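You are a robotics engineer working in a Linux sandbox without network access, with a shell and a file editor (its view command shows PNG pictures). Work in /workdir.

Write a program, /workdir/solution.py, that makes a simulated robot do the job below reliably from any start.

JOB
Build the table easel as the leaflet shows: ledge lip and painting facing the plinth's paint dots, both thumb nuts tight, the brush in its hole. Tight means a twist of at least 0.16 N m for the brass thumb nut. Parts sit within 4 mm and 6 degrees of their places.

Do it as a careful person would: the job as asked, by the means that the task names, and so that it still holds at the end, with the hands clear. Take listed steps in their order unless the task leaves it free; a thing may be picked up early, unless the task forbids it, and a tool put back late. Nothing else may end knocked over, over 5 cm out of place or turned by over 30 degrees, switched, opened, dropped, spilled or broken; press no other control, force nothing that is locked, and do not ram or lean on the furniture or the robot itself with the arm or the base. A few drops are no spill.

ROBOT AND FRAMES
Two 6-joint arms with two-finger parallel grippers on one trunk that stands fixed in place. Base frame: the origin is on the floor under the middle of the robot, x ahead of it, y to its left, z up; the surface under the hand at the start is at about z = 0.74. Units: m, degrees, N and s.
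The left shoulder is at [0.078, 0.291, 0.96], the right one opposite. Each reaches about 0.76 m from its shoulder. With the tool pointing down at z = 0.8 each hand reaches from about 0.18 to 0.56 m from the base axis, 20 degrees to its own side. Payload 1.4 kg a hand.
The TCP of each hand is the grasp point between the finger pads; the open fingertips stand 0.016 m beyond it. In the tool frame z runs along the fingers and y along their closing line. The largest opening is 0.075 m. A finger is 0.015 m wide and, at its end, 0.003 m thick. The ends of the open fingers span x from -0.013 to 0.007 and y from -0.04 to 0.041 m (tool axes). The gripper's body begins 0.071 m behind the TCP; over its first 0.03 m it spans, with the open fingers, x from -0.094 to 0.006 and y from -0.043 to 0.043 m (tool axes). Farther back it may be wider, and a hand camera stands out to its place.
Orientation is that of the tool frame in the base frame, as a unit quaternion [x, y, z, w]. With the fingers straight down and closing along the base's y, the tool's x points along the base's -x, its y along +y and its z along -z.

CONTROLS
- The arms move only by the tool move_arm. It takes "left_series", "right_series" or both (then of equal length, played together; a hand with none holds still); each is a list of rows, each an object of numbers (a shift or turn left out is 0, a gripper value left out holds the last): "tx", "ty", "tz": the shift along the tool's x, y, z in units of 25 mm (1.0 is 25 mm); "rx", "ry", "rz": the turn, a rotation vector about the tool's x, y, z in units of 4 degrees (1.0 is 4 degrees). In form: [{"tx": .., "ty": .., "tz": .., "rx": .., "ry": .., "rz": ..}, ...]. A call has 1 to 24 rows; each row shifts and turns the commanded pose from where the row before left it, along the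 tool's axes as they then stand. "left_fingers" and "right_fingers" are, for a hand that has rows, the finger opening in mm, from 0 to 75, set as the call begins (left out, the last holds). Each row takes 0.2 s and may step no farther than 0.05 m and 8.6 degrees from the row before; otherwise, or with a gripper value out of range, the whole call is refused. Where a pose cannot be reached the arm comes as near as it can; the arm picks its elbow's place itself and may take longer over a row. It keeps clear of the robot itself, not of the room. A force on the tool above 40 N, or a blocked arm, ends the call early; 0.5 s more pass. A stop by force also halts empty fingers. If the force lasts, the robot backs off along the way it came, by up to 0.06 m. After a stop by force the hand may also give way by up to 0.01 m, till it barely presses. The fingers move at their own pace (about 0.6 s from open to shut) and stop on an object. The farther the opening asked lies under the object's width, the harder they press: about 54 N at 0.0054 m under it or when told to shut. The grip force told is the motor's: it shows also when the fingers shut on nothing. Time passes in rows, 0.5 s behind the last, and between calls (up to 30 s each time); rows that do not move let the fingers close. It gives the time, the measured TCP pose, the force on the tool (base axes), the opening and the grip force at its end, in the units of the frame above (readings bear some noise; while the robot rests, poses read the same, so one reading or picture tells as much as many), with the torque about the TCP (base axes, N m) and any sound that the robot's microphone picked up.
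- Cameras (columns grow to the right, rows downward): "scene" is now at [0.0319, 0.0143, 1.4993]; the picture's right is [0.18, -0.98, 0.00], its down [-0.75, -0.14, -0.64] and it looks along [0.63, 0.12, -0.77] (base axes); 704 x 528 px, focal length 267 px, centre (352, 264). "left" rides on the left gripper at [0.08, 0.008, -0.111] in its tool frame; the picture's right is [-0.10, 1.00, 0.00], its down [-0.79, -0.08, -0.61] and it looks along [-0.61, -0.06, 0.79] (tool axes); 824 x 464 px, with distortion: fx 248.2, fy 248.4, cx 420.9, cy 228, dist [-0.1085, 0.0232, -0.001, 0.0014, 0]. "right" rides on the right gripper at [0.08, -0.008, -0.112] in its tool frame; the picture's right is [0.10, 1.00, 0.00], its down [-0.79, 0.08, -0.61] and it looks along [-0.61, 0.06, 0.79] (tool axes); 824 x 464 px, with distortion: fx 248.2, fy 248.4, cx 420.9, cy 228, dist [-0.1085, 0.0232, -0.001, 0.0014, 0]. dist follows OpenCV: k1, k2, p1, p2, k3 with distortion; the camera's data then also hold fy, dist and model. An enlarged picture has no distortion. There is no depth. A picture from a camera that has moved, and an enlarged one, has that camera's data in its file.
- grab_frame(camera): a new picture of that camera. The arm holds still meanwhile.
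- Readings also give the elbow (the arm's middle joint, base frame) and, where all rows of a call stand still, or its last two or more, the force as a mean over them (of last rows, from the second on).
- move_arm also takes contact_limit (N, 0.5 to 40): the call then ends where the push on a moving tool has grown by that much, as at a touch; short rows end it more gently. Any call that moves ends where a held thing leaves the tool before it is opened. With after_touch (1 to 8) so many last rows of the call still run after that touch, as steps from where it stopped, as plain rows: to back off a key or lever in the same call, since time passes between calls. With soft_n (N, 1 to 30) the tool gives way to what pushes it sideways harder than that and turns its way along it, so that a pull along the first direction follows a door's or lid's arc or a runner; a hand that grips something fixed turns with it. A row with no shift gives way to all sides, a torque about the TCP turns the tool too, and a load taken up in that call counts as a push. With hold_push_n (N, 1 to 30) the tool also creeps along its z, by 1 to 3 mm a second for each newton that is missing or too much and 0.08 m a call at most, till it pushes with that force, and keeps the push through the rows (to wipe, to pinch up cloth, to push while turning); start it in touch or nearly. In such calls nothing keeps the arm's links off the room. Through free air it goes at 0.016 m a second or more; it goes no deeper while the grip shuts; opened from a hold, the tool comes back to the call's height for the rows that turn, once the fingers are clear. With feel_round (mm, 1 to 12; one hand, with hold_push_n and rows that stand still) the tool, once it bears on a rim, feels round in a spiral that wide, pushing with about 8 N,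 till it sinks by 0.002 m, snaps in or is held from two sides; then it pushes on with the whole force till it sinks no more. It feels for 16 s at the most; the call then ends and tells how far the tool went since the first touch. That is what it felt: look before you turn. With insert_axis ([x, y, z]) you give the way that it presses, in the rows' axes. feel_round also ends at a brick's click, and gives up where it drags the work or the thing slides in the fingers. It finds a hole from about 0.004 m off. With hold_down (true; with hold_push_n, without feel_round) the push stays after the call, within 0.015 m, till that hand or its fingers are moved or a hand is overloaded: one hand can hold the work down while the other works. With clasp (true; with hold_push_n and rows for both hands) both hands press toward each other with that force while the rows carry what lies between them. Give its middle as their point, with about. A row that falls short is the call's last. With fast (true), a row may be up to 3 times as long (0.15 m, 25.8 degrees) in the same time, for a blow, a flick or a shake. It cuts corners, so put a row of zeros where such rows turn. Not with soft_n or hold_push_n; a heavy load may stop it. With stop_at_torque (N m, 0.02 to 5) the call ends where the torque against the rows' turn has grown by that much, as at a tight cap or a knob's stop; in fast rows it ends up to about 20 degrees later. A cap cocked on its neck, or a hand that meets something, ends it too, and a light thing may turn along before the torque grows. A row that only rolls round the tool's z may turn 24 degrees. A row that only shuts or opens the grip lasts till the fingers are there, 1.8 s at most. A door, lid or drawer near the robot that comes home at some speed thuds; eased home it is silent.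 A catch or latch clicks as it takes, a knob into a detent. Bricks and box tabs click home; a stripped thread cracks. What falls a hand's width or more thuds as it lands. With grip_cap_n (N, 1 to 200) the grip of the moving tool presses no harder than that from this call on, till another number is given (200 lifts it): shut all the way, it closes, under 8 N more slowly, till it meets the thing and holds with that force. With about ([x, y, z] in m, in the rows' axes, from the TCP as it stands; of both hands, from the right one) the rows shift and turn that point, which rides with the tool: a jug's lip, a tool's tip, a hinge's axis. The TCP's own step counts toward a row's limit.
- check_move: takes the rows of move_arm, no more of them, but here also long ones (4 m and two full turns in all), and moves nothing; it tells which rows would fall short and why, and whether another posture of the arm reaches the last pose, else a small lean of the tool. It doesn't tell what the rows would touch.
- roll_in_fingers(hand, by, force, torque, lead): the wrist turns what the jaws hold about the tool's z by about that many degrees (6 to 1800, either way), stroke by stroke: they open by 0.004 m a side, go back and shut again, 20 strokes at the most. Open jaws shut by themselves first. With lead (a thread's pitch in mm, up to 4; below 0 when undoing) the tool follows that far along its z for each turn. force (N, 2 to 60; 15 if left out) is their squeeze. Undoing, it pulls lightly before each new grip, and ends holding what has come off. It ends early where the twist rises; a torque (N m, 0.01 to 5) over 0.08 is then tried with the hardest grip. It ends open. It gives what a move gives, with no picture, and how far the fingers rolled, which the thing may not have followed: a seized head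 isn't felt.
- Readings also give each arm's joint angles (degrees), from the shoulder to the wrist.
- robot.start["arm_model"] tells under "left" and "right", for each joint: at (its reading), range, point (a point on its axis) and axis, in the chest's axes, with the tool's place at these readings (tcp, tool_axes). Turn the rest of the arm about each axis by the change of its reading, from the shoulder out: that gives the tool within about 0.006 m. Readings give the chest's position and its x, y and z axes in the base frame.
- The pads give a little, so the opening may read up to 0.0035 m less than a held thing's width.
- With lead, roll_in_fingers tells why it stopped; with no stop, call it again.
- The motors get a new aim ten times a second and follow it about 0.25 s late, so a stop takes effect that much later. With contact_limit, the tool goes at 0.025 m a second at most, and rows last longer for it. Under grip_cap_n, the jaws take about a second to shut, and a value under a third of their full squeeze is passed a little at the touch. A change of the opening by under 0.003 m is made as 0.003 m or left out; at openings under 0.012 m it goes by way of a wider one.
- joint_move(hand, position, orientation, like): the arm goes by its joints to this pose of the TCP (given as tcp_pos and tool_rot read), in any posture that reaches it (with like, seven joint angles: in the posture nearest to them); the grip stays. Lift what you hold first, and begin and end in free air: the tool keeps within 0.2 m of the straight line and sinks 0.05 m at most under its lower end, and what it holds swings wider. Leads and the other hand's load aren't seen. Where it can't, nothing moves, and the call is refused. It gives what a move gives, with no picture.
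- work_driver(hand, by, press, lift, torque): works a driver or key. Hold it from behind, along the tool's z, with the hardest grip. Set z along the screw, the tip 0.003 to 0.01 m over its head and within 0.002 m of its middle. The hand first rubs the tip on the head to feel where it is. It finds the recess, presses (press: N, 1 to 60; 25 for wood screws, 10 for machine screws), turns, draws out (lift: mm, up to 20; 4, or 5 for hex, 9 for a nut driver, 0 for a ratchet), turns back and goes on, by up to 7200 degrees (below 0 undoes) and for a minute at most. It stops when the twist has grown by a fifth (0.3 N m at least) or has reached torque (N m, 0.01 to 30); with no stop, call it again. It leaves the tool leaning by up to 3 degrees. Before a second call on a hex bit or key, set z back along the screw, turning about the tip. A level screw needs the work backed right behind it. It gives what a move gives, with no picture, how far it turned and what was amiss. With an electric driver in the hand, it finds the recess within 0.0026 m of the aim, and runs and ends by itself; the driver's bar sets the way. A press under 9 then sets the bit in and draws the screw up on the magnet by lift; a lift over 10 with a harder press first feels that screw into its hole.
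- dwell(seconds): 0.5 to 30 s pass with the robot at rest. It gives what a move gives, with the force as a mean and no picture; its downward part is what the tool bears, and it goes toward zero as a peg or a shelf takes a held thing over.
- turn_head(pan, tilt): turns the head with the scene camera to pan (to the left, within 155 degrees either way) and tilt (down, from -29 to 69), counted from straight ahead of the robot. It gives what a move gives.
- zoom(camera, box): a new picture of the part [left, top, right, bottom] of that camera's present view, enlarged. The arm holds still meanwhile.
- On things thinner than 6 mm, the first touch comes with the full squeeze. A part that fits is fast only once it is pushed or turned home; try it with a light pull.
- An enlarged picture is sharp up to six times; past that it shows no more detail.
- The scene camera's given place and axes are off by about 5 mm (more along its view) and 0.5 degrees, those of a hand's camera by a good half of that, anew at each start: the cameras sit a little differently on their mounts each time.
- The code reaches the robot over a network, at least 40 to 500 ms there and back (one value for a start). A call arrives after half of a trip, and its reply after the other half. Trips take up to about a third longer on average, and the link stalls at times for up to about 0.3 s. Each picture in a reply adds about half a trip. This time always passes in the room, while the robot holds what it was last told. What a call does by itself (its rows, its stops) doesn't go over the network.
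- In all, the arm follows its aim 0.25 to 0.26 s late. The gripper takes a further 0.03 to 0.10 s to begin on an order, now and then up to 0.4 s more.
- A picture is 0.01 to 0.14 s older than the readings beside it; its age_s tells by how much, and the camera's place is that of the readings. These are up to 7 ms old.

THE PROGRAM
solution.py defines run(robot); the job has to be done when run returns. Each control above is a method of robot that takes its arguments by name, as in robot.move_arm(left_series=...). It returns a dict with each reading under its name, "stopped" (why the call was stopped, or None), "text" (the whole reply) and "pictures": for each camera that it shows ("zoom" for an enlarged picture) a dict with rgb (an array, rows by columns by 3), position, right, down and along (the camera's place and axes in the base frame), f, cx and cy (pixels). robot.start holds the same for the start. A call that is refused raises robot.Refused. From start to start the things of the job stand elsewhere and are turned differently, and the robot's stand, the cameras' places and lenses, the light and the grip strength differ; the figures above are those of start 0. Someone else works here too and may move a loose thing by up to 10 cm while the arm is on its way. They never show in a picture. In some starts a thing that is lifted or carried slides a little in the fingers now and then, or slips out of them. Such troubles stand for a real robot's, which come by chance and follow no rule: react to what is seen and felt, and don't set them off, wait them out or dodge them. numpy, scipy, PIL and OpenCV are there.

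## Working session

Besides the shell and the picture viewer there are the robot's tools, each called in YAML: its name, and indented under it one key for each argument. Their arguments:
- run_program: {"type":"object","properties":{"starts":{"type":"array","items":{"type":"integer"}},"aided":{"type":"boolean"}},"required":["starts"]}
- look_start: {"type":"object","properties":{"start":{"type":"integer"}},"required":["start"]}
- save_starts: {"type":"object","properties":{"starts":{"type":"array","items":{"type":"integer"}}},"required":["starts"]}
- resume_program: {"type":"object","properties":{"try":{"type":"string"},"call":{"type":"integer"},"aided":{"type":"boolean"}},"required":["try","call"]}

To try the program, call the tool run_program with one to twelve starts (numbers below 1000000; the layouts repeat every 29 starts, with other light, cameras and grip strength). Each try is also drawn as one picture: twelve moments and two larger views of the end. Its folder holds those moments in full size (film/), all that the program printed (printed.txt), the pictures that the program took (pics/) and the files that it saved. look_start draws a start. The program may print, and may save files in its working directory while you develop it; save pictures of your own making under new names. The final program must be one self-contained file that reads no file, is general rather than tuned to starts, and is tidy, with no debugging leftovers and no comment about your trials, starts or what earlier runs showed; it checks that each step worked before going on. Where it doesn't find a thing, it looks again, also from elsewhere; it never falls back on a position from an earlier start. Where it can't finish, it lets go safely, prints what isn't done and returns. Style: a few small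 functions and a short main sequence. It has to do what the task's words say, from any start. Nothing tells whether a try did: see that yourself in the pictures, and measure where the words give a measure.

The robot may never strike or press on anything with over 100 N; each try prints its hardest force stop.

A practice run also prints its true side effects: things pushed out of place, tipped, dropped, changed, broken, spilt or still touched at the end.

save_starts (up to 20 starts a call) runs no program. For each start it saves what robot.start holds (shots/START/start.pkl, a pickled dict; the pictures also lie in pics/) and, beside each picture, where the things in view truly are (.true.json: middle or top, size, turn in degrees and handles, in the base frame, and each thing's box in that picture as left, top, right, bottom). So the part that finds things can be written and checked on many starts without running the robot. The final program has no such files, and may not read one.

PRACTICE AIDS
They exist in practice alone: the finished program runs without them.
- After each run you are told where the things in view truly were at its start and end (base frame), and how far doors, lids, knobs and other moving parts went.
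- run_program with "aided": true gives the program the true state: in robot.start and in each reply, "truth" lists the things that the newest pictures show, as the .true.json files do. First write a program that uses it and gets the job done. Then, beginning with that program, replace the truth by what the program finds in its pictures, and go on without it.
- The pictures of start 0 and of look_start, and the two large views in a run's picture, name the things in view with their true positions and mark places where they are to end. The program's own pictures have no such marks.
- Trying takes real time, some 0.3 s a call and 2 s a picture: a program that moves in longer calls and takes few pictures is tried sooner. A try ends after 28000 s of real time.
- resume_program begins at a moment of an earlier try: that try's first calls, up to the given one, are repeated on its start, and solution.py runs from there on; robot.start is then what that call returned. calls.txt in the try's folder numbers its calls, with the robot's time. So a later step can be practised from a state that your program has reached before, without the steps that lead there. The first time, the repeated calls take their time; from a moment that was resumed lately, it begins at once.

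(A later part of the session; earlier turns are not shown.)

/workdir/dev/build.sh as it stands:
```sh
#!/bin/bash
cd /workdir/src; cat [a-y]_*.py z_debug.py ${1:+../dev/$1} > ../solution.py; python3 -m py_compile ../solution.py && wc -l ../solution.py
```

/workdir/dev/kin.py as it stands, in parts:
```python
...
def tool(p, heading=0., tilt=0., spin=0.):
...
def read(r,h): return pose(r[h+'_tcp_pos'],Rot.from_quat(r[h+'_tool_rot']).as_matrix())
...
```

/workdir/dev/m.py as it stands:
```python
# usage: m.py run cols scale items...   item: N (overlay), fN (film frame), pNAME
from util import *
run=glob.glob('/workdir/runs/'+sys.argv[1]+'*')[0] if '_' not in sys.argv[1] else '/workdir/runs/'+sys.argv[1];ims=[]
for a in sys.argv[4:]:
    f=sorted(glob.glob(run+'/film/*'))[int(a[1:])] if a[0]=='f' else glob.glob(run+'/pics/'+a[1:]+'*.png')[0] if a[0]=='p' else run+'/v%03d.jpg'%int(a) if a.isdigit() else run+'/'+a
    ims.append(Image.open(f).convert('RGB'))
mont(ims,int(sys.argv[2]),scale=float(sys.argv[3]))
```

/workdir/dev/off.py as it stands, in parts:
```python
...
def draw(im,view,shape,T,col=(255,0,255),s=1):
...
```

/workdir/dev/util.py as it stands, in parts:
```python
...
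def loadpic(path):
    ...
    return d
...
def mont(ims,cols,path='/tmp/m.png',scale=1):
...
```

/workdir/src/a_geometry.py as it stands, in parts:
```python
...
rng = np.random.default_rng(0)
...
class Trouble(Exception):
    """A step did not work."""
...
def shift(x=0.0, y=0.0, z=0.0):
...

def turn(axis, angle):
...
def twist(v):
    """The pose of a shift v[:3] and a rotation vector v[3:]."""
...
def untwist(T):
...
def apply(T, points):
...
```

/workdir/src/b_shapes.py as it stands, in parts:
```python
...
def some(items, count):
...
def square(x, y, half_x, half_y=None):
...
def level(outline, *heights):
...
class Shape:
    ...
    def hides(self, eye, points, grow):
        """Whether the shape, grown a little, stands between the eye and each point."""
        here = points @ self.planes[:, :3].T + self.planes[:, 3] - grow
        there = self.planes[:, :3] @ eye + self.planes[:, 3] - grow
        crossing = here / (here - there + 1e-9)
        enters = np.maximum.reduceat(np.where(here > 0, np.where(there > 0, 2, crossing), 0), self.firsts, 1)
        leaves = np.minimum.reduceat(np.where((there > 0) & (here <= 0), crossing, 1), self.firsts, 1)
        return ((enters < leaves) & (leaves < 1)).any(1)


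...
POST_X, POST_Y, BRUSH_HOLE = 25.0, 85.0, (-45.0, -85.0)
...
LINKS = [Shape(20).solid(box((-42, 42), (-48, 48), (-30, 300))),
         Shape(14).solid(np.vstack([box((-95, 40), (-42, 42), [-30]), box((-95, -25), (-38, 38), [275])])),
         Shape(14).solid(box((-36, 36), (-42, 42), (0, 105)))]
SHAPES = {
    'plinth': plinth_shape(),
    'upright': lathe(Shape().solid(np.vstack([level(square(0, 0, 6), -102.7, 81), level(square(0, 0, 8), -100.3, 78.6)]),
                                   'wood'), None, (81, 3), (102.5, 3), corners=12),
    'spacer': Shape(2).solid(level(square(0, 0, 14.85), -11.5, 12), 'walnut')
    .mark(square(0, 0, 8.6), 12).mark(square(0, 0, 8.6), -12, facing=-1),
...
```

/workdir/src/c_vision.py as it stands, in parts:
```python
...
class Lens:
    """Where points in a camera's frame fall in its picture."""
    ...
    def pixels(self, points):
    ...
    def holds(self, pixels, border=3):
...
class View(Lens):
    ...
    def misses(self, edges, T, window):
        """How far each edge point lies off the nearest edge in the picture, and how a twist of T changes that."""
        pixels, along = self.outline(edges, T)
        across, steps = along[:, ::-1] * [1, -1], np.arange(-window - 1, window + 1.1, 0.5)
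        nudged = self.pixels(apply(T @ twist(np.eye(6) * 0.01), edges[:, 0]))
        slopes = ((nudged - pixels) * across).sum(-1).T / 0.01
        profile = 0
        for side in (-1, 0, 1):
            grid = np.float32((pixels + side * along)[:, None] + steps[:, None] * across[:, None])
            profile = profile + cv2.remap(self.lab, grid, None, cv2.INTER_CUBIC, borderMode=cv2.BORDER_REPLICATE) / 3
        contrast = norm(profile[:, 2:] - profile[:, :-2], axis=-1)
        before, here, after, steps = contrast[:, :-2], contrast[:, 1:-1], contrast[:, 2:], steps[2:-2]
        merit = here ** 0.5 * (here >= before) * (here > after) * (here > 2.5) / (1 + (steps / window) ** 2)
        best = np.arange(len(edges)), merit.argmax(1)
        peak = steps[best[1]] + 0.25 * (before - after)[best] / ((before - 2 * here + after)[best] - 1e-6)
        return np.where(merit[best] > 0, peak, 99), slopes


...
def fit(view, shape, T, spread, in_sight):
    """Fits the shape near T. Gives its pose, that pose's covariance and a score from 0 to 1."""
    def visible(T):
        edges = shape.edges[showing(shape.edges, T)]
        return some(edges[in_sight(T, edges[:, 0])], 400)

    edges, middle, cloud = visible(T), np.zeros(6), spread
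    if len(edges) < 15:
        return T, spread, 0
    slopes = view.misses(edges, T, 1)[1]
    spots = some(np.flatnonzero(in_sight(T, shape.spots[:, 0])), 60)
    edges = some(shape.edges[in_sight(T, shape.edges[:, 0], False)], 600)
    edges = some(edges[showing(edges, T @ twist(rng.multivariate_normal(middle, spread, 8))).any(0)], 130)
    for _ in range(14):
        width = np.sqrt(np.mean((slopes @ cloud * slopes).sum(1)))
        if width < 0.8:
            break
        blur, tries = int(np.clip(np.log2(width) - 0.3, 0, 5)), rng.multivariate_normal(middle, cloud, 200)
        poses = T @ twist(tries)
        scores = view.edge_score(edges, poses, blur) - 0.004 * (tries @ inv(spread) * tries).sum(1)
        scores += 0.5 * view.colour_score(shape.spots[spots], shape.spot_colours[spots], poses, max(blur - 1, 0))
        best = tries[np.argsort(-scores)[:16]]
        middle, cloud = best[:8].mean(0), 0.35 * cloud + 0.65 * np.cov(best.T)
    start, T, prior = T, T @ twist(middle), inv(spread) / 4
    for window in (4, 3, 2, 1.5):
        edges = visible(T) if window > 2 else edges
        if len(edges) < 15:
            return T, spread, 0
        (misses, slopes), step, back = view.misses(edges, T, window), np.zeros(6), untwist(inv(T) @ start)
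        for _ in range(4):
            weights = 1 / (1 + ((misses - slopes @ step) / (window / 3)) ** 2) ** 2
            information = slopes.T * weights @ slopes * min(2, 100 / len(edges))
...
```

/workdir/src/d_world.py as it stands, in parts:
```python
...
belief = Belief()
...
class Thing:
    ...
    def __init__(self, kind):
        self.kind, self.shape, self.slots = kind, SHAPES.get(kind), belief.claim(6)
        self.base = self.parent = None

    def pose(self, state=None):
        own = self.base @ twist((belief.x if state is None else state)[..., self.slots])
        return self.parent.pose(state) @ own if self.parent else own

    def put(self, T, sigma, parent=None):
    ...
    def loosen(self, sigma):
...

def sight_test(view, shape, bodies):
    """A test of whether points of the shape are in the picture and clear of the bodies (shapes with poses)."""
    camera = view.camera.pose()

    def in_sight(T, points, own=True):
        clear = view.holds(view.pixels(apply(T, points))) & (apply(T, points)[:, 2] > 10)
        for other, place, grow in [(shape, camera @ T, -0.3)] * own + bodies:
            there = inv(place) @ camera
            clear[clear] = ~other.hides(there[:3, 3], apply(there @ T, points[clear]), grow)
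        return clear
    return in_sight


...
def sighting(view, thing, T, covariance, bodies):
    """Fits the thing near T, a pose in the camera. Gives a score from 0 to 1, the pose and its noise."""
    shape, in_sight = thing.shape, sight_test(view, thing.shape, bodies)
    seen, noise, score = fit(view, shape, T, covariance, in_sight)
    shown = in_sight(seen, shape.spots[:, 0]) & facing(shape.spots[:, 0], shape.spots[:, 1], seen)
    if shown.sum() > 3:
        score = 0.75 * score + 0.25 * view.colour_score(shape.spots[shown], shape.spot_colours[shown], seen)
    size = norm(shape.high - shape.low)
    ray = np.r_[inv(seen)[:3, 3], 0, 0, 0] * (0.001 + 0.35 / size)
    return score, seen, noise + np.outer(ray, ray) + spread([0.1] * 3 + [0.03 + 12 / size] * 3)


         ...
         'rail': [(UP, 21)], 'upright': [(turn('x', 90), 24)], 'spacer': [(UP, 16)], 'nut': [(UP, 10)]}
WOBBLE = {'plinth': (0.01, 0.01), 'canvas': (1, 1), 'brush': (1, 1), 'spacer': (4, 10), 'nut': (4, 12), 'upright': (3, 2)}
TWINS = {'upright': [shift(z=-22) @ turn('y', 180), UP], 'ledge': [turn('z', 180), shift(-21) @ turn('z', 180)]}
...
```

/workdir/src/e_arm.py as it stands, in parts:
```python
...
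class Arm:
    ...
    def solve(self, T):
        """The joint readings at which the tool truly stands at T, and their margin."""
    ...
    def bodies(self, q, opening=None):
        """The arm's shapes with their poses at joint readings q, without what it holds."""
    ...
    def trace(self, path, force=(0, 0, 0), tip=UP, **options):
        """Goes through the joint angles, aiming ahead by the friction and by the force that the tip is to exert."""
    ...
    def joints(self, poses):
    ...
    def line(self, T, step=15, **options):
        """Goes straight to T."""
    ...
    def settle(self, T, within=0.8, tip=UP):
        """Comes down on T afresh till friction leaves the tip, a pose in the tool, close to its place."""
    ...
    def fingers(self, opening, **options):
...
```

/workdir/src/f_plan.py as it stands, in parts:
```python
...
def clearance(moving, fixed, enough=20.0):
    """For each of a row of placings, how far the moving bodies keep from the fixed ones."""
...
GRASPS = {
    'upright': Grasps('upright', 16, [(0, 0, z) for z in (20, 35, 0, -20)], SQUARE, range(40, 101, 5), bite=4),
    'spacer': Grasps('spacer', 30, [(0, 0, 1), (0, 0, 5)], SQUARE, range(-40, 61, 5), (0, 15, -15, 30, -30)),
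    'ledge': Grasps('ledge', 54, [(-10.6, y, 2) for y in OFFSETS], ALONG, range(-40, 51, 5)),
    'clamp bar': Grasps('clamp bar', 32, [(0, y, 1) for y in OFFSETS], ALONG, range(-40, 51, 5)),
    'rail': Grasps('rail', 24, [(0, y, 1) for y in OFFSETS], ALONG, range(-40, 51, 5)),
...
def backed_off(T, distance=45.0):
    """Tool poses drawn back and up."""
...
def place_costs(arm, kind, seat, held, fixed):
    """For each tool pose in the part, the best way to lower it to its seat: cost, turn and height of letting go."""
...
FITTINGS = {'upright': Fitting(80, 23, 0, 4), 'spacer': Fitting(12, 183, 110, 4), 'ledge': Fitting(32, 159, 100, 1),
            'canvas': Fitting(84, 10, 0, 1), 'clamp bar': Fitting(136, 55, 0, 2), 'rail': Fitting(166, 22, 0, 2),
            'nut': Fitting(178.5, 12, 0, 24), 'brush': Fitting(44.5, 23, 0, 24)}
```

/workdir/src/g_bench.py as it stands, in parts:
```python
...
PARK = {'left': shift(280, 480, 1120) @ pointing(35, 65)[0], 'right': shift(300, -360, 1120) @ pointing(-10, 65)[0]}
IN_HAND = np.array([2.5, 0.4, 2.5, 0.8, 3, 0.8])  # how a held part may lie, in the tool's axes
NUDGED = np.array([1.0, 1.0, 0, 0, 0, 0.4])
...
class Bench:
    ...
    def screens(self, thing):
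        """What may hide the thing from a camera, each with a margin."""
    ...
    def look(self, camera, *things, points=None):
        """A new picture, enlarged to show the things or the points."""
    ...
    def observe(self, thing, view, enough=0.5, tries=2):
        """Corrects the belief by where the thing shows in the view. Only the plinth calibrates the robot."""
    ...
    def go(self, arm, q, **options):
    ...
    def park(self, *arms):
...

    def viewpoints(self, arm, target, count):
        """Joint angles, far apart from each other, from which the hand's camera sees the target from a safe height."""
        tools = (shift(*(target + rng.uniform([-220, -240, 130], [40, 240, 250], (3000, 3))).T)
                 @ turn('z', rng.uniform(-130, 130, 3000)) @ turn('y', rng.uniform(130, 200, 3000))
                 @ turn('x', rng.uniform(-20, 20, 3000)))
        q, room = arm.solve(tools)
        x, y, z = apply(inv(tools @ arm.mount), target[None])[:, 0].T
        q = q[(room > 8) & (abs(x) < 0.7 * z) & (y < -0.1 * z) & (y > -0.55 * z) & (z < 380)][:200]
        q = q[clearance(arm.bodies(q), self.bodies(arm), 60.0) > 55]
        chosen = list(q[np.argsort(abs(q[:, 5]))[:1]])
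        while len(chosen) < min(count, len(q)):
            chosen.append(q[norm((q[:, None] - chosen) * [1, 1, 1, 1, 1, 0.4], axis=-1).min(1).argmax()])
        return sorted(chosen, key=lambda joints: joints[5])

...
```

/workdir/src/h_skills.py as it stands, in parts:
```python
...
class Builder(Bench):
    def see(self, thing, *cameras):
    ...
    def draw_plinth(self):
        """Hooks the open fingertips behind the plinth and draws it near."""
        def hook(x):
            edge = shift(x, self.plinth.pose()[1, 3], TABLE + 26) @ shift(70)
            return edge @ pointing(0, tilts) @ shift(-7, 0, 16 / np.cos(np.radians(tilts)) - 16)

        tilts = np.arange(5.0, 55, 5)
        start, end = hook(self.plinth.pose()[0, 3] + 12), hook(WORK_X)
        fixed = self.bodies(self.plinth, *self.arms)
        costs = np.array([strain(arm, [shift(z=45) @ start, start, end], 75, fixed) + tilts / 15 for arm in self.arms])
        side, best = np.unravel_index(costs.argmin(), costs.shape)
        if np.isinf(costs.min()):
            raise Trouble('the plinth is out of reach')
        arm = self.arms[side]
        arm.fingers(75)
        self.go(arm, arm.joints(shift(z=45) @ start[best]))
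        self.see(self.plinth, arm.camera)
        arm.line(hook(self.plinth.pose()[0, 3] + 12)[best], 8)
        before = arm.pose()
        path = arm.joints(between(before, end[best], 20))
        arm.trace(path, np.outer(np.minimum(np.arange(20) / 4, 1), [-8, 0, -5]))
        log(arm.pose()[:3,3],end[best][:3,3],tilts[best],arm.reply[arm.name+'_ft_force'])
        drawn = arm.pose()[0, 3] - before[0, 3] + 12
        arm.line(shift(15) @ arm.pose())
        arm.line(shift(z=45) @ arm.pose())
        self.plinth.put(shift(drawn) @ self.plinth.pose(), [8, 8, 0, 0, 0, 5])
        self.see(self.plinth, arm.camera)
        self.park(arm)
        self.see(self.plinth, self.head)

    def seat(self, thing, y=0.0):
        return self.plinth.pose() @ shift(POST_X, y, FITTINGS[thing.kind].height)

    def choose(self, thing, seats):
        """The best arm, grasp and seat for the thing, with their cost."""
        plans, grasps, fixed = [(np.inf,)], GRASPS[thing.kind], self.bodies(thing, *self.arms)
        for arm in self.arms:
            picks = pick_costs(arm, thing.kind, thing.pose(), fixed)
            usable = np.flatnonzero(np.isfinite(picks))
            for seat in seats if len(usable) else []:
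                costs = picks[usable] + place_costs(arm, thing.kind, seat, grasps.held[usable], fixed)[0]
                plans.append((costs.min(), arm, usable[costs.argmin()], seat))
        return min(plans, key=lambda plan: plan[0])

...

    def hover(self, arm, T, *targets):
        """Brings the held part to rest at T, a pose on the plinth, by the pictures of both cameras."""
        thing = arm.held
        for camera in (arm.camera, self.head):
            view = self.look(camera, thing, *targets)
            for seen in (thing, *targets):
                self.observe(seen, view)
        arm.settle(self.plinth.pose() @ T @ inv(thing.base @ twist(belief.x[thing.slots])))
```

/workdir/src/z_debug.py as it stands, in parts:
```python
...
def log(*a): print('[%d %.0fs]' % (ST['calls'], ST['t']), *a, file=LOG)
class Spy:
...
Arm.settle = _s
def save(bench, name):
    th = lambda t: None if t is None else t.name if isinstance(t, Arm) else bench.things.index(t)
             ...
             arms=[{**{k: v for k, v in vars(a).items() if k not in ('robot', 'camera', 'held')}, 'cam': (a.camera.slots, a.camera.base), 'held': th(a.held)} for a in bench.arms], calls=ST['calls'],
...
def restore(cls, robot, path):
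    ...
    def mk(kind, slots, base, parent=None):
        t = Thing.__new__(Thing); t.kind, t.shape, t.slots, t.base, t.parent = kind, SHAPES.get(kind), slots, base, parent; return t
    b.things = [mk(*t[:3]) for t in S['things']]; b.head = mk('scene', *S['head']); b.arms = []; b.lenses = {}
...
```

```bash
cd /workdir/src; python3 - <<'E'
s=open('c_vision.py').read()
s=s.replace('''        """How far each edge point lies off the nearest edge in the picture, and how a twist of T changes that."""''',
'''        """How far each edge point lies off the nearest edge in the picture; how a twist or a swelling changes that."""''')
s=s.replace('''        nudged = self.pixels(apply(T @ twist(np.eye(6) * 0.01), edges[:, 0]))
        slopes = ((nudged - pixels) * across).sum(-1).T / 0.01
''','''        swollen = edges[:, 0] + 0.01 * (edges[:, 2] + edges[:, 3]) * ((edges[:, 2] * edges[:, 3]).sum(1) < 0.9999)[:, None]
        nudged = self.pixels(np.vstack([apply(T @ twist(np.eye(6) * 0.01), edges[:, 0]), [apply(T, swollen)]]))
        slopes = ((nudged - pixels) * across).sum(-1).T / 0.01
''')
s=s.replace("slopes = view.misses(edges, T, 1)[1]\n","slopes = view.misses(edges, T, 1)[1][:, :6]\n")
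a=s.index("    start, T, prior = T")
s=s[:a]+'''    swelling = np.diag([0] * 6 + [np.hypot(0.1, 0.3 * T[2, 3] / view.focal[0]) ** -2])
    start, T, prior = T, T @ twist(middle), np.pad(inv(spread) / 4, (0, 1)) + swelling
    for window in (4, 3, 2, 1.5):
        edges = visible(T) if window > 2 else edges
        if len(edges) < 15:
            return T, spread, 0
        (misses, slopes), step, back = view.misses(edges, T, window), np.zeros(7), np.r_[untwist(inv(T) @ start), 0]
        for _ in range(4):
            weights = min(2, 100 / len(edges)) / (1 + ((misses - slopes @ step) / (window / 3)) ** 2) ** 2
            information = slopes.T * weights @ slopes
            step = np.linalg.solve(information + prior, slopes.T @ (weights * misses) + prior @ back)
        T = T @ twist(step[:6])
    hits = abs(misses - slopes @ step) < 0.8
    expected = inv(np.linalg.cholesky(slopes.T @ slopes + 20 * prior))
    weakest = np.linalg.eigvalsh(expected @ (slopes.T * hits @ slopes + 20 * prior) @ expected.T)[0]
    features = edges[:, 4, 0].astype(int)
    share = np.average(hits, weights=np.bincount(features)[features] ** -0.5)
    return T, inv(information + swelling + 1e-5 * np.eye(7))[:6, :6], (2 * share + weakest) / 3


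'''
open('c_vision.py','w').write(s)
s=open('d_world.py').read()
s=s.replace("(0.001 + 0.35 / size)","(0.002 + 0.1 / size)")
s=s.replace('''    def pose(self, state=None):
        own = self.base @ twist((belief.x if state is None else state)[..., self.slots])
        return self.parent.pose(state) @ own if self.parent else own
''','''    def own(self, state=None):
        return self.base @ twist((belief.x if state is None else state)[..., self.slots])

    def pose(self, state=None):
        return self.parent.pose(state) @ self.own(state) if self.parent else self.own(state)
''')
open('d_world.py','w').write(s)
s=open('h_skills.py').read()
s=s.replace("        log(arm.pose()[:3,3],end[best][:3,3],tilts[best],arm.reply[arm.name+'_ft_force'])\n","")
s=s.replace("return self.plinth.pose() @ shift(POST_X, y, FITTINGS[thing.kind].height)","return shift(POST_X, y, FITTINGS[thing.kind].height)")
s=s.replace("place_costs(arm, thing.kind, seat,","place_costs(arm, thing.kind, self.plinth.pose() @ seat,")
a=s.index("    def hover")
s=s[:a]+'''    def tool(self, arm, T):
        """The tool's pose that brings the held part to T, a pose on the plinth."""
        return self.plinth.pose() @ T @ inv(arm.held.own())

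    def off(self, thing, seat):
        """How far the thing's foot lies off where it would be on its seat, in the plinth's axes."""
        return ((inv(self.plinth.pose()) @ thing.pose() - seat) @ shift(z=thing.shape.low[2]))[:3, 3]

    def aim(self, arm, T, *targets):
        """Brings the held part to rest at T, a pose on the plinth, by the pictures of both cameras."""
        thing = arm.held
        for camera in (arm.camera, self.head):
            view = self.look(camera, thing, *targets)
            for seen in (thing, *targets):
                self.observe(seen, view)
        arm.line(self.tool(arm, T), 8)
        arm.settle(self.tool(arm, T), tip=thing.own() @ shift(z=thing.shape.low[2]))

    def carry(self, arm, seat):
        thing, fitting = arm.held, FITTINGS[arm.held.kind]
        fixed = self.bodies(thing, *self.arms)
        cost, turned, lowest = place_costs(arm, thing.kind, self.plinth.pose() @ seat, inv(thing.own())[None], fixed)
        seat = seat @ turned[0]
        self.go(arm, arm.joints(self.tool(arm, shift(z=fitting.depth + 15) @ seat)))
        return seat, lowest[0]

    def press(self, arm, seat, height, force=0, sway=0, aside=(0, 0)):
        """Lowers the held part toward a height above its seat, pushing and circling. Gives the height it is at."""
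        thing, now = arm.held, self.off(arm.held, seat)[2]
        part = np.linspace(0, 1, 13 if sway else int(abs(now - height) / 3) + 3)[1:]
        x, y = sway * np.sin(np.pi * part) ** 0.5 * np.array([np.cos(4 * np.pi * part), np.sin(4 * np.pi * part)]).round(9)
        poses = shift(x + aside[0], y + aside[1], now + part * (height - now)) @ seat
        arm.trace(arm.joints(self.tool(arm, poses)), (0, 0, -force), thing.own() @ shift(z=thing.shape.low[2]))
        log('  press', height, force, sway, self.off(thing, seat), untwist(inv(self.plinth.pose() @ seat) @ thing.pose())[3:], arm.reply[arm.name + '_ft_force'])
        return self.off(thing, seat)[2]

    def release(self, arm, opening=None):
        thing = arm.held
        arm.trace(arm.q[None])
        arm.fingers(opening or GRASPS[thing.kind].width + 14)
        arm.held = None
'''
open('h_skills.py','w').write(s)
E
cat > ../dev/e3.py <<'E'
def run(robot):
    robot=Spy(robot)
    try:
        b=restore(Builder,robot,'/workdir/runs/015_start15/picked.state');arm=b.arms[1];u=arm.held
        seat,low=b.carry(arm,b.seat(u,85))
        b.aim(arm,shift(z=23+10)@seat,b.plinth);b.aim(arm,shift(z=23+4)@seat,b.plinth);save(b,'aimed')
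        h=27
        for f,s in ((0,0),(0,0),(0,2),(2,2),(4,2),(4,0),(8,0),(12,0),(12,1)):
            h=b.press(arm,seat,h-7,f,s)
        b.see(u,arm.camera,b.head);log(b.off(u,seat))
        b.release(arm);u.put(b.plinth.pose()@seat,[.3,.3,3,1,1,1],b.plinth);arm.line(backed_off(arm.pose(),60));b.see(u,arm.camera,b.head);log(untwist(inv(seat)@u.own()));b.park(arm);b.see(u,b.head);save(b,'u1')
    except Exception: log(traceback.format_exc());print('EXC')
E
cd ..; dev/build.sh e3.py; tail -2 runs/015_start15/calls.txt
```

```text
1220 ../solution.py
79 138.3 s move_arm
80 138.6 s zoom
```

resume_program:
  try: "015_start15"
  call: 80

```text
start 15: the program ran to its end; ended at 209 s after 38 calls; force stops 0; side effects: none; picture: runs/016_start15/film.png
truly, at the start (base frame, m): easel upright middle [0.375, -0.258, 0.764], turned -80.0 degrees; square spacer middle [0.336, -0.154, 0.76], turned -88.0 degrees; easel upright middle [0.435, -0.258, 0.764], turned -80.0 degrees; square spacer middle [0.491, -0.312, 0.76], turned -105.0 degrees; easel ledge middle [0.355, 0.344, 0.766], turned -93.0 degrees; painted canvas middle [0.582, 0.331, 0.798], turned -93.0 degrees; grooved clamp bar middle [0.436, 0.369, 0.764], turned -103.0 degrees; top rail middle [0.506, 0.335, 0.761], turned -93.0 degrees; chubby brush middle [0.575, -0.315, 0.815], turned -90.0 degrees; brass thumb nut middle [0.48, -0.109, 0.747], turned 41.0 degrees; brass thumb nut middle [0.661, -0.29, 0.747], turned 60.0 degrees; easel plinth middle [0.475, 0.045, 0.753], turned -90.0 degrees; upright board middle [0.455, -0.255, 0.755], turned -90.0 degrees; ledge board middle [0.451, 0.338, 0.751], turned -93.0 degrees
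truly, at the end (base frame, m): easel upright middle [0.294, 0.128, 0.774], turned -180.0 degrees; square spacer middle [0.336, -0.154, 0.76], turned -88.0 degrees; easel upright middle [0.435, -0.258, 0.764], turned -101.0 degrees; square spacer middle [0.491, -0.312, 0.76], turned -105.0 degrees; easel ledge middle [0.355, 0.344, 0.766], turned -93.0 degrees; painted canvas middle [0.582, 0.331, 0.798], turned -93.0 degrees; grooved clamp bar middle [0.436, 0.369, 0.764], turned -103.0 degrees; top rail middle [0.506, 0.335, 0.761], turned -93.0 degrees; chubby brush middle [0.575, -0.315, 0.815], turned -90.0 degrees; brass thumb nut middle [0.48, -0.109, 0.747], turned 41.0 degrees; brass thumb nut middle [0.661, -0.29, 0.747], turned 60.0 degrees; upright board middle [0.455, -0.255, 0.755], turned -90.0 degrees; ledge board middle [0.451, 0.338, 0.751], turned -93.0 degrees
```

```bash
cd /workdir; cat runs/016_start15/log.txt | cut -c1-250 | head -42
```

```text
[83 149s]   obs upright right v1 OK 0.88 [ 0.5  0.  -0.1 -0.1 -0.2 -0. ] sd [43.5 44.7 99.   1.8  0.2 99. ] -> [388.3 132.9 881. ]
[83 149s]   obs plinth right v1 FAIL 0.00 [ 0.  0.  0. -0.  0. -0.] sd [1.9 2.3 1.7 0.5 0.4 0.4] -> [368.   47.8 766. ]
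[84 149s]   obs upright scene v2 FAIL 0.00 [-0. -0.  0. -0.  0. -0.] sd [1.9 2.3 3.9 1.1 0.5 0.9] -> [388.3 132.9 881. ]
[84 149s]   obs plinth scene v2 FAIL 0.00 [-0. -0.  0. -0.  0. -0.] sd [1.1 0.7 2.2 0.3 0.3 0.3] -> [368.   47.8 766. ]
[91 161s]   settle 6 [ 0.7 -1.   1.3] [-0.   0.1 -0. ] droop [-0.   0.3  0.1 -0.3  0.3 -0.3]
[92 161s]   obs upright right v3 OK 0.87 [ 0.7 -0.  -0.1 -0.2  0.1 -0. ] sd [43.4 44.5 99.   1.8  0.2 99. ] -> [392.3 131.9 879.2]
[92 161s]   obs plinth right v3 FAIL 0.00 [ 0. -0.  0.  0.  0.  0.] sd [1.9 2.3 1.7 0.5 0.4 0.4] -> [368.   47.8 766. ]
[93 161s]   obs upright scene v4 FAIL 0.00 [ 0.  0.  0.  0. -0.  0.] sd [1.9 2.3 3.9 1.  0.5 0.9] -> [392.3 131.9 879.2]
[93 161s]   obs plinth scene v4 FAIL 0.00 [ 0.  0.  0. -0. -0. -0.] sd [1.1 0.7 2.2 0.3 0.3 0.3] -> [368.   47.8 766. ]
[100 173s]   settle 6 [ 1.1 -0.4 -0.7] [ 0.1  0.3 -0.2] droop [ 0.1  0.1 -0.1  0.1  0.4 -0.1]
[100 173s] SAVED aimed
[101 175s]   press 20 0 0 [ 1.2 -0.5 22.4] [ 0. -0. -0.] [0.4, 2.3, 0.8]
[102 177s]   press 15.426750358669555 0 0 [ 2.2  1.1 21.6] [-0.3 -0.2 -0.1] [-0.9, -0.5, 2.9]
[103 180s]   press 14.566690086736596 0 2 [ 2.   2.9 22.6] [-0.7 -0.3 -0.3] [-1.1, -3.7, 0.4]
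[104 184s]   press 15.644041244962299 2 2 [ 0.8  2.4 21.3] [-0.8 -0.4 -0.2] [-0.3, -2.6, 3.7]
[105 187s]   press 14.305731408981302 4 2 [ 0.2  1.8 20. ] [-0.6 -0.   0. ] [-1.5, -2.3, 6.0]
[106 189s]   press 12.980046356195295 4 0 [ 1.   1.4 20. ] [-0.6 -0.2 -0.2] [-0.7, -0.1, 5.9]
[107 191s]   press 12.963846058605547 8 0 [ 0.3  1.6 18.4] [-0.4 -0.1  0. ] [-1.0, -2.2, 11.2]
[108 192s]   press 11.401462718030498 12 0 [-0.5  0.4 16.1] [-0.6  0.4  0.2] [-2.1, -0.7, 14.4]
[109 196s]   press 9.118244314287427 12 1 [-0.3  0.4 15.7] [-0.5  0.6  0.1] [-1.2, -3.2, 14.2]
[110 196s]   obs upright right v5 OK 0.88 [ 0.8 -0.1 -0.1 -0.2  0.2 -0. ] sd [43.4 44.  99.   1.6  0.2 99. ] -> [390.4 134.7 861.4]
[111 196s]   obs upright scene v6 FAIL 0.00 [ 0.  0.  0.  0.  0. -0.] sd [2.  2.3 3.9 0.9 0.5 0.9] -> [390.4 134.7 861.4]
[111 196s] [-0.7  0.5 15.5]
[115 202s]   obs upright right v7 FAIL 0.38 [ 0.9  0.4 -1.3  1.7  0.1 -0.3] sd [0.7 4.7 0.6 2.  0.3 5. ] -> [392.1 133.  846. ]
[116 202s]   obs upright scene v8 FAIL 0.00 [-0.  0.  0. -0. -0. -0.] sd [0.9 1.2 3.6 1.1 1.1 1.1] -> [392.1 133.  846. ]
[116 202s] [0. 0. 0. 0. 0. 0.]
[118 208s]   obs upright scene v9 FAIL 0.18 [ 0.4 -0.8 -0.2 -0.7 -0.3  0.2] sd [99. 99. 99. 99. 99. 99.] -> [392.1 133.  846. ]
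[118 208s] SAVED u1
```

```bash
cd /workdir/dev; python3 m.py 016 3 .65 1 2 3 5 7 9
```

```text
(no output)
```

View /tmp/m.png

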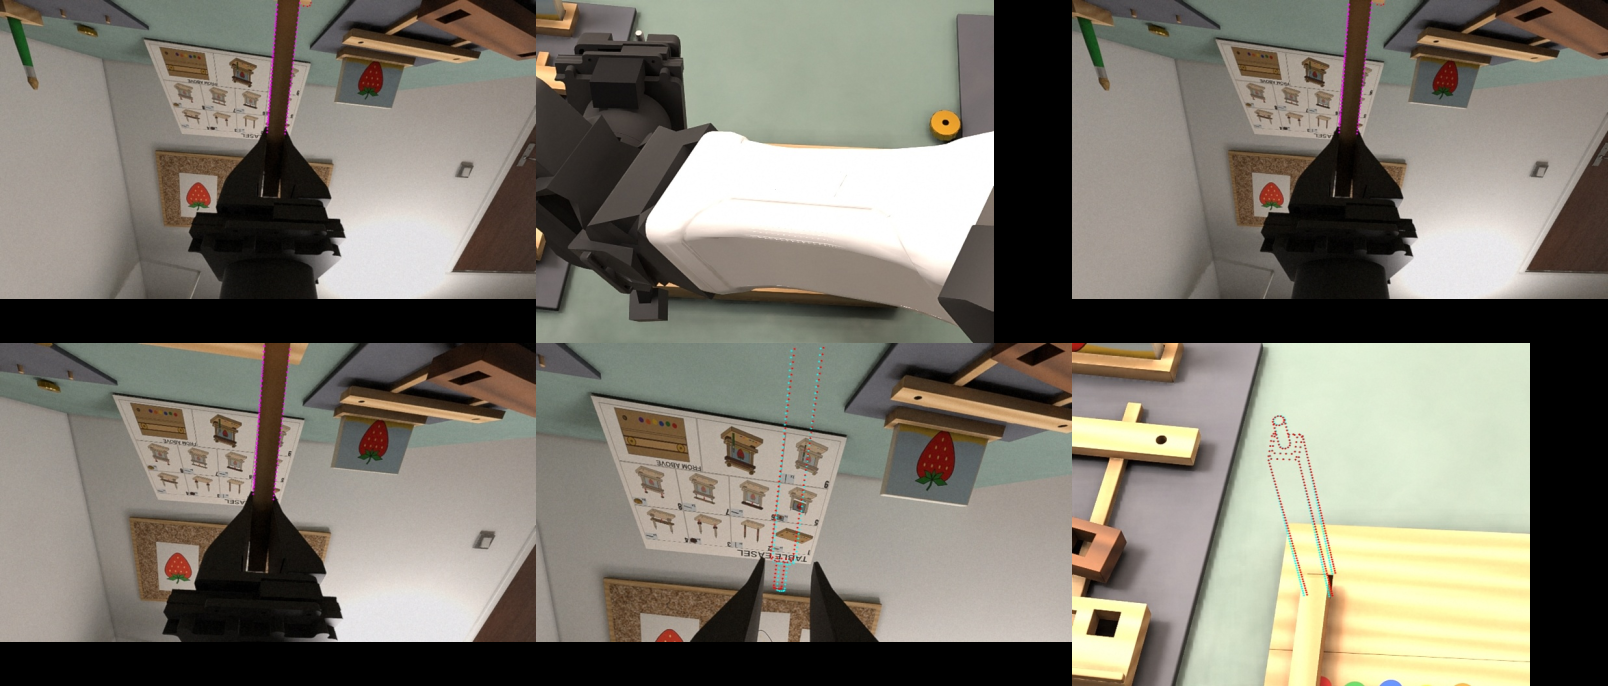

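```bash
cd /workdir/dev; cat > z.py <<'E'
# usage: z.py run no x0 y0 x1 y1 scale : enlarged crop with the fitted outline
from off import *
run=glob.glob('/workdir/runs/'+sys.argv[1]+'*')[0] if '_' not in sys.argv[1] else '/workdir/runs/'+sys.argv[1]
def fits(run):
    f=open(run+'/fits.pkl','rb');R=[]
    while True:
        try: R.append(pickle.load(f))
        except EOFError: return R
def picof(run,no): return loadpic([p for p in sorted(glob.glob(run+'/pics/*.png'),key=lambda p:int(os.path.basename(p).split('_')[0])) if not os.path.basename(p).startswith('000')][no-1])
if __name__=='__main__':
  ims=[]
  for spec in sys.argv[2:]:
    no,x0,y0,x1,y1,s=map(int,spec.split(','));p=picof(run,no);v=Lens(p)
    im=cv2.resize((255*(p['rgb']/255.)**.7).astype(np.uint8),None,fx=s,fy=s,interpolation=cv2.INTER_CUBIC)
    for r in fits(run):
        if r[0]==no and r[3][0]>0: draw(im,v,SHAPES[r[1]],r[3][1],(255,0,255),s)
    ims.append(im[y0*s:y1*s,x0*s:x1*s])
  mont(ims,len(ims))
E
python3 z.py 015 4,330,0,470,400,3 5,330,0,470,400,3 6,330,0,470,400,3
```

```text
(no output)
```

View /tmp/m.png

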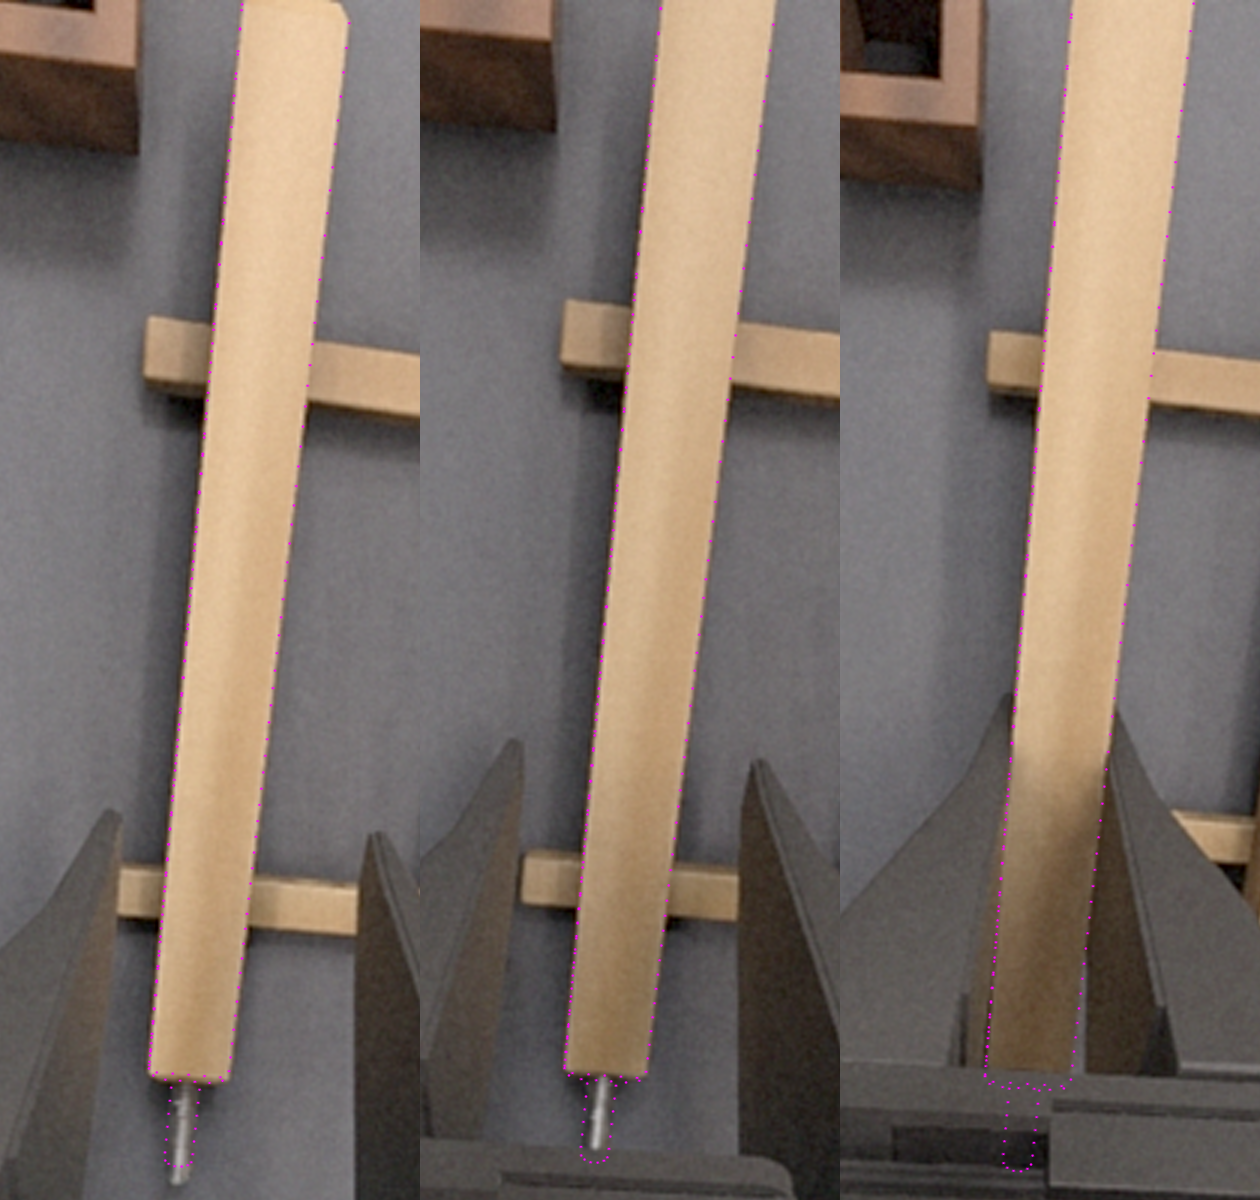

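```bash
cd /workdir/src; python3 - <<'E'
s=open('g_bench.py').read()
a=s.index("    def viewpoints")
s=s[:a]+'''    def viewpoints(self, arm, points, bodies):
        """Joint angles from which the hand's camera faces the points, its place there, and the share of them it sees."""
        azimuth, slope, far, roll, up, aside = rng.uniform([0, 105, 170, 0, 14, -25], [360, 170, 420, 360, 28, 25], (5000, 6)).T
        cameras = (shift(*points.mean(0)) @ turn('z', azimuth) @ turn('y', slope) @ shift(z=-far)
                   @ turn('z', roll) @ turn('x', -up) @ turn('y', aside))
        q, room = arm.solve(cameras @ inv(arm.mount))
        usable = np.flatnonzero(room > 8)[:300]
        usable = usable[clearance(arm.bodies(q[usable]), bodies, 50.0) > 45]
        q, cameras, lens = q[usable], cameras[usable], self.lenses[arm.name]
        pixels = lens.pixels(apply(inv(cameras), points))
        seen = lens.holds(pixels, 10) & (pixels[..., 1] < 0.42 * lens.size[1])
        for shape, T in bodies:
            for i, point in enumerate(apply(inv(T), points)):
                seen[:, i] &= ~shape.hides(point, apply(inv(T), cameras[:, :3, 3]), 8 * (shape in LINKS))
        return q, cameras[:, :3, 3], seen.mean(1)

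    def watch(self, arm, points, across=None):
        """Brings the free hand to where it sees the points, if possible across the line of sight of another eye."""
        q, eyes, share = self.viewpoints(arm, points, self.bodies(arm))
        rays = eyes - points.mean(0)
        far = norm(rays, axis=1)
        costs = -3 * share + far / 500 + abs(q - arm.q).max(1) / 300 + abs(rays[:, 2] / far - 0.6)
        if across is not None:
            other = across - points.mean(0)
            costs += 1.5 * (rays @ other / far / norm(other)) ** 2
        if len(q):
            self.go(arm, q[costs.argmin()])

    def calibrate(self, arm):
        """Learns the arm's errors from pictures of the plinth, taken in postures far apart from each other."""
        arm.fingers(75)
        q, _, share = self.viewpoints(arm, apply(self.plinth.pose(), level(square(0, 0, 50, 85), 3)), self.bodies(arm))
        q = q[share >= min(np.median(share), 0.75)]
        chosen = list(q[np.argsort(abs(q[:, 5]))[:1]])
        while len(chosen) < min(8, len(q)):
            chosen.append(q[norm((q[:, None] - chosen) * [1, 1, 1, 1, 1, 0.4], axis=-1).min(1).argmax()])
        good = 0
        for joints in sorted(chosen, key=lambda joints: joints[5]):
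            self.go(arm, joints)
            good += self.observe(self.plinth, self.look(arm.camera), 0.6, 10)
        self.park(arm)
        if good < 4:
            raise Trouble(f'the {arm.name} hand could not be calibrated')


'''
s=s.replace("IN_HAND = np.array([2.5, 0.4, 2.5, 0.8, 3, 0.8])","IN_HAND = np.array([1.5, 0.4, 1.5, 0.8, 1.5, 0.8])")
open('g_bench.py','w').write(s)
s=open('d_world.py').read()
s=s.replace("'upright': (3, 2)}","'upright': (2, 0.7)}").replace("self.base = self.parent = None","self.base = self.parent = self.seat = None")
open('d_world.py','w').write(s)
s=open('z_debug.py').read()
s=s.replace("SHAPES.get(kind), slots, base, parent; return t","SHAPES.get(kind), slots, base, parent; t.seat = None; return t")
open('z_debug.py','w').write(s)
s=open('b_shapes.py').read()
s=s.replace("return ((enters < leaves) & (leaves < 1)).any(1)","return ((enters < leaves) & (leaves < 1)).any(1)")
open('b_shapes.py','w').write(s)

s=open('h_skills.py').read()
a=s.index("    def tool(self")
s=s[:a]+'''    def targets(self, kind, seat):
        """The fitted things that a part goes into or over."""
        below = {'upright': 'plinth', 'brush': 'plinth', 'canvas': 'ledge'}.get(kind, 'upright')
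        return [t for t in self.things if t.kind == below
                and (t is self.plinth or t.seat is not None and abs(t.seat[1, 3] - seat[1, 3]) < 100)]

    def goal(self, kind, seat):
        """The seat in the base frame, moved to where the things that take the part are seen to stand."""
        ends = [(t, end) for t in self.targets(kind, seat) if t.parent
                for end in ([[0, POST_Y, 8], [0, -POST_Y, 8]] if t.kind == 'ledge' else [[0, 0, 92]])]
        if ends:
            meant, found = np.array([[apply(T, np.array([end]))[0] for T in (t.seat, t.own())] for t, end in ends]).swapaxes(0, 1)
            span = found[0] - found[-1]
            seat = shift(*(found - meant).mean(0)[:2]) @ seat @ turn('z', -np.degrees(np.arctan(span[0] / (span[1] or 1))))
        return self.plinth.pose() @ seat

    def off(self, thing, seat):
        """How far the thing's foot lies off where it would be on its seat."""
        return ((thing.pose() - self.goal(thing.kind, seat)) @ shift(z=thing.shape.low[2]))[:3, 3]

    def other(self, arm):
        return self.arms[arm is self.arms[0]]

    def inspect(self, thing, seat):
        """Looks at the thing and at what takes it, with every camera that has them in view."""
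        targets, sightings = self.targets(thing.kind, seat), 0
        foot = apply(thing.pose(), thing.shape.points[thing.shape.points[:, 2] < thing.shape.low[2] + 50])
        around = np.vstack([foot + [0, 0, -25], foot + [30, 30, 0], foot - [30, 30, 0]])
        for camera in (self.head, *[arm.camera for arm in self.arms]):
            lens, T = self.lenses[camera.kind], inv(camera.pose()) @ thing.pose()
            if sight_test(lens, camera, thing.shape, self.screens(thing))(T, thing.shape.points).mean() > 0.15:
                own = thing.parent is camera.parent
                view = self.look(camera, points=np.vstack([around, apply(thing.pose(), thing.shape.points)]) if own else around)
                for target in targets:
                    self.observe(target, view)
                sightings += self.observe(thing, view)
        return sightings

    def aim(self, arm, seat, height):
        """Brings the held part to rest at a height above its seat."""
        thing = arm.held
        tool = shift(z=height) @ self.goal(thing.kind, seat) @ inv(thing.own())
        if norm((tool - arm.pose())[:3, 3]) > 5:
            arm.line(tool, 8)
        arm.settle(tool, tip=thing.own() @ shift(z=thing.shape.low[2]))

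    def carry(self, arm, seat):
        thing, fitting = arm.held, FITTINGS[arm.held.kind]
        fixed = self.bodies(thing, *self.arms)
        cost, turned, lowest = place_costs(arm, thing.kind, self.plinth.pose() @ seat, inv(thing.own())[None], fixed)
        seat = seat @ turned[0]
        self.go(arm, arm.joints(shift(z=fitting.depth + 15) @ self.goal(thing.kind, seat) @ inv(thing.own())))
        foot = apply(thing.pose(), some(thing.shape.points[thing.shape.points[:, 2] < thing.shape.low[2] + 3], 8))
        self.watch(self.other(arm), np.vstack([foot - [0, 0, 5], foot - [0, 0, 12]]), arm.camera.pose()[:3, 3])
        return seat, lowest[0]

    def press(self, arm, seat, height, force=0, sway=0, aside=(0, 0)):
        """Lowers the held part toward a height above its seat, pushing and circling. Gives the height it is at."""
        thing, now = arm.held, self.off(arm.held, seat)[2]
        part = np.linspace(0, 1, 13 if sway else int(abs(now - height) / 3) + 3)[1:]
        x, y = sway * np.sin(np.pi * part) ** 0.5 * np.array([np.cos(4 * np.pi * part), np.sin(4 * np.pi * part)]).round(9)
        poses = shift(x + aside[0], y + aside[1], now + part * (height - now)) @ self.goal(thing.kind, seat)
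        arm.trace(arm.joints(poses @ inv(thing.own())), (0, 0, -force), thing.own() @ shift(z=thing.shape.low[2]))
        return self.off(thing, seat)[2]

    def release(self, arm, opening=None):
        thing = arm.held
        arm.trace(arm.q[None])
        arm.fingers(opening or GRASPS[thing.kind].width + 14)
        arm.held = None
'''
open('h_skills.py','w').write(s)
s=open('d_world.py').read()
s=s.replace('''def sight_test(view, shape, bodies):
    """A test of whether points of the shape are in the picture and clear of the bodies (shapes with poses)."""
    camera = view.camera.pose()
''','''def sight_test(view, camera, shape, bodies):
    """A test of whether points of the shape are in the picture and clear of the bodies (shapes with poses)."""
    camera = camera.pose()
''')
s=s.replace("sight_test(view, shape, bodies)","sight_test(view, view.camera, shape, bodies)").replace("sight_test(view, thing.shape, bodies)","sight_test(view, view.camera, thing.shape, bodies)")
open('d_world.py','w').write(s)
s=open('z_debug.py').read()
s=s.replace("sight_test(view, thing.shape, bodies)","sight_test(view, view.camera, thing.shape, bodies)")
s=s.replace("def save(bench","""_pr = Builder.press
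def _p(self, arm, seat, *a, **k):
    r = _pr(self, arm, seat, *a, **k); t = arm.held
    log('  press', np.array(a[:3]), k, '->', self.off(t, seat), untwist(inv(self.goal(t.kind, seat)) @ t.pose())[3:], arm.reply[arm.name + '_ft_force']); return r
Builder.press = _p
_in = Builder.inspect
def _i(self, t, seat):
    r = _in(self, t, seat); log('  inspect', t.kind, r, self.off(t, seat), untwist(inv(self.goal(t.kind, seat)) @ t.pose())[3:]); return r
Builder.inspect = _i
def save(bench""")
open('z_debug.py','w').write(s)
E
cat > ../dev/e3.py <<'E'
def run(robot):
    robot=Spy(robot)
    try:
        b=restore(Builder,robot,'/workdir/runs/015_start15/picked.state');arm=b.arms[1];u=arm.held;u.loosen([1,0,1,0,2,0])
        seat,low=b.carry(arm,b.seat(u,85))
        b.inspect(u,seat);b.aim(arm,seat,27);b.inspect(u,seat);b.aim(arm,seat,27);save(b,'aimed')
        h=27
        for f,s in ((0,0),(0,0),(0,2),(2,2),(4,2),(4,0),(8,0),(12,0)):
            h=b.press(arm,seat,h-7,f,s)
            if (f,s) in ((0,2),(4,0)): b.inspect(u,seat)
        b.inspect(u,seat)
        b.release(arm);u.put(b.plinth.pose()@seat,[.3,.3,3,1,1,1],b.plinth);u.seat=seat;arm.line(backed_off(arm.pose(),60));b.inspect(u,seat);b.park(arm);b.see(u,b.head);log(untwist(inv(seat)@u.own()));save(b,'u1')
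    except Exception: log(traceback.format_exc());print('EXC')
E
cd ..; dev/build.sh e3.py
```

```text
1278 ../solution.py
```

resume_program:
  try: "015_start15"
  call: 80

```text
start 15: the program ran to its end; ended at 194 s after 30 calls; force stops 0; side effects: none; picture: runs/017_start15/film.png
truly, at the start (base frame, m): easel upright middle [0.375, -0.258, 0.764], turned -80.0 degrees; square spacer middle [0.336, -0.154, 0.76], turned -88.0 degrees; easel upright middle [0.435, -0.258, 0.764], turned -80.0 degrees; square spacer middle [0.491, -0.312, 0.76], turned -105.0 degrees; easel ledge middle [0.355, 0.344, 0.766], turned -93.0 degrees; painted canvas middle [0.582, 0.331, 0.798], turned -93.0 degrees; grooved clamp bar middle [0.436, 0.369, 0.764], turned -103.0 degrees; top rail middle [0.506, 0.335, 0.761], turned -93.0 degrees; chubby brush middle [0.575, -0.315, 0.815], turned -90.0 degrees; brass thumb nut middle [0.48, -0.109, 0.747], turned 41.0 degrees; brass thumb nut middle [0.661, -0.29, 0.747], turned 60.0 degrees; easel plinth middle [0.475, 0.045, 0.753], turned -90.0 degrees; upright board middle [0.455, -0.255, 0.755], turned -90.0 degrees; ledge board middle [0.451, 0.338, 0.751], turned -93.0 degrees
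truly, at the end (base frame, m): easel upright middle [0.397, 0.13, 0.849], turned 0.0 degrees; square spacer middle [0.336, -0.154, 0.76], turned -88.0 degrees; easel upright middle [0.435, -0.258, 0.764], turned -101.0 degrees; square spacer middle [0.491, -0.312, 0.76], turned -105.0 degrees; easel ledge middle [0.355, 0.344, 0.766], turned -93.0 degrees; painted canvas middle [0.582, 0.331, 0.798], turned -93.0 degrees; grooved clamp bar middle [0.436, 0.369, 0.764], turned -103.0 degrees; top rail middle [0.506, 0.335, 0.761], turned -93.0 degrees; chubby brush middle [0.575, -0.315, 0.815], turned -90.0 degrees; brass thumb nut middle [0.48, -0.109, 0.747], turned 41.0 degrees; brass thumb nut middle [0.661, -0.29, 0.747], turned 60.0 degrees; ledge board middle [0.451, 0.338, 0.751], turned -93.0 degrees; easel plinth middle [0.372, 0.045, 0.753], turned -90.0 degrees; upright board middle [0.455, -0.255, 0.755], turned -90.0 degrees
```

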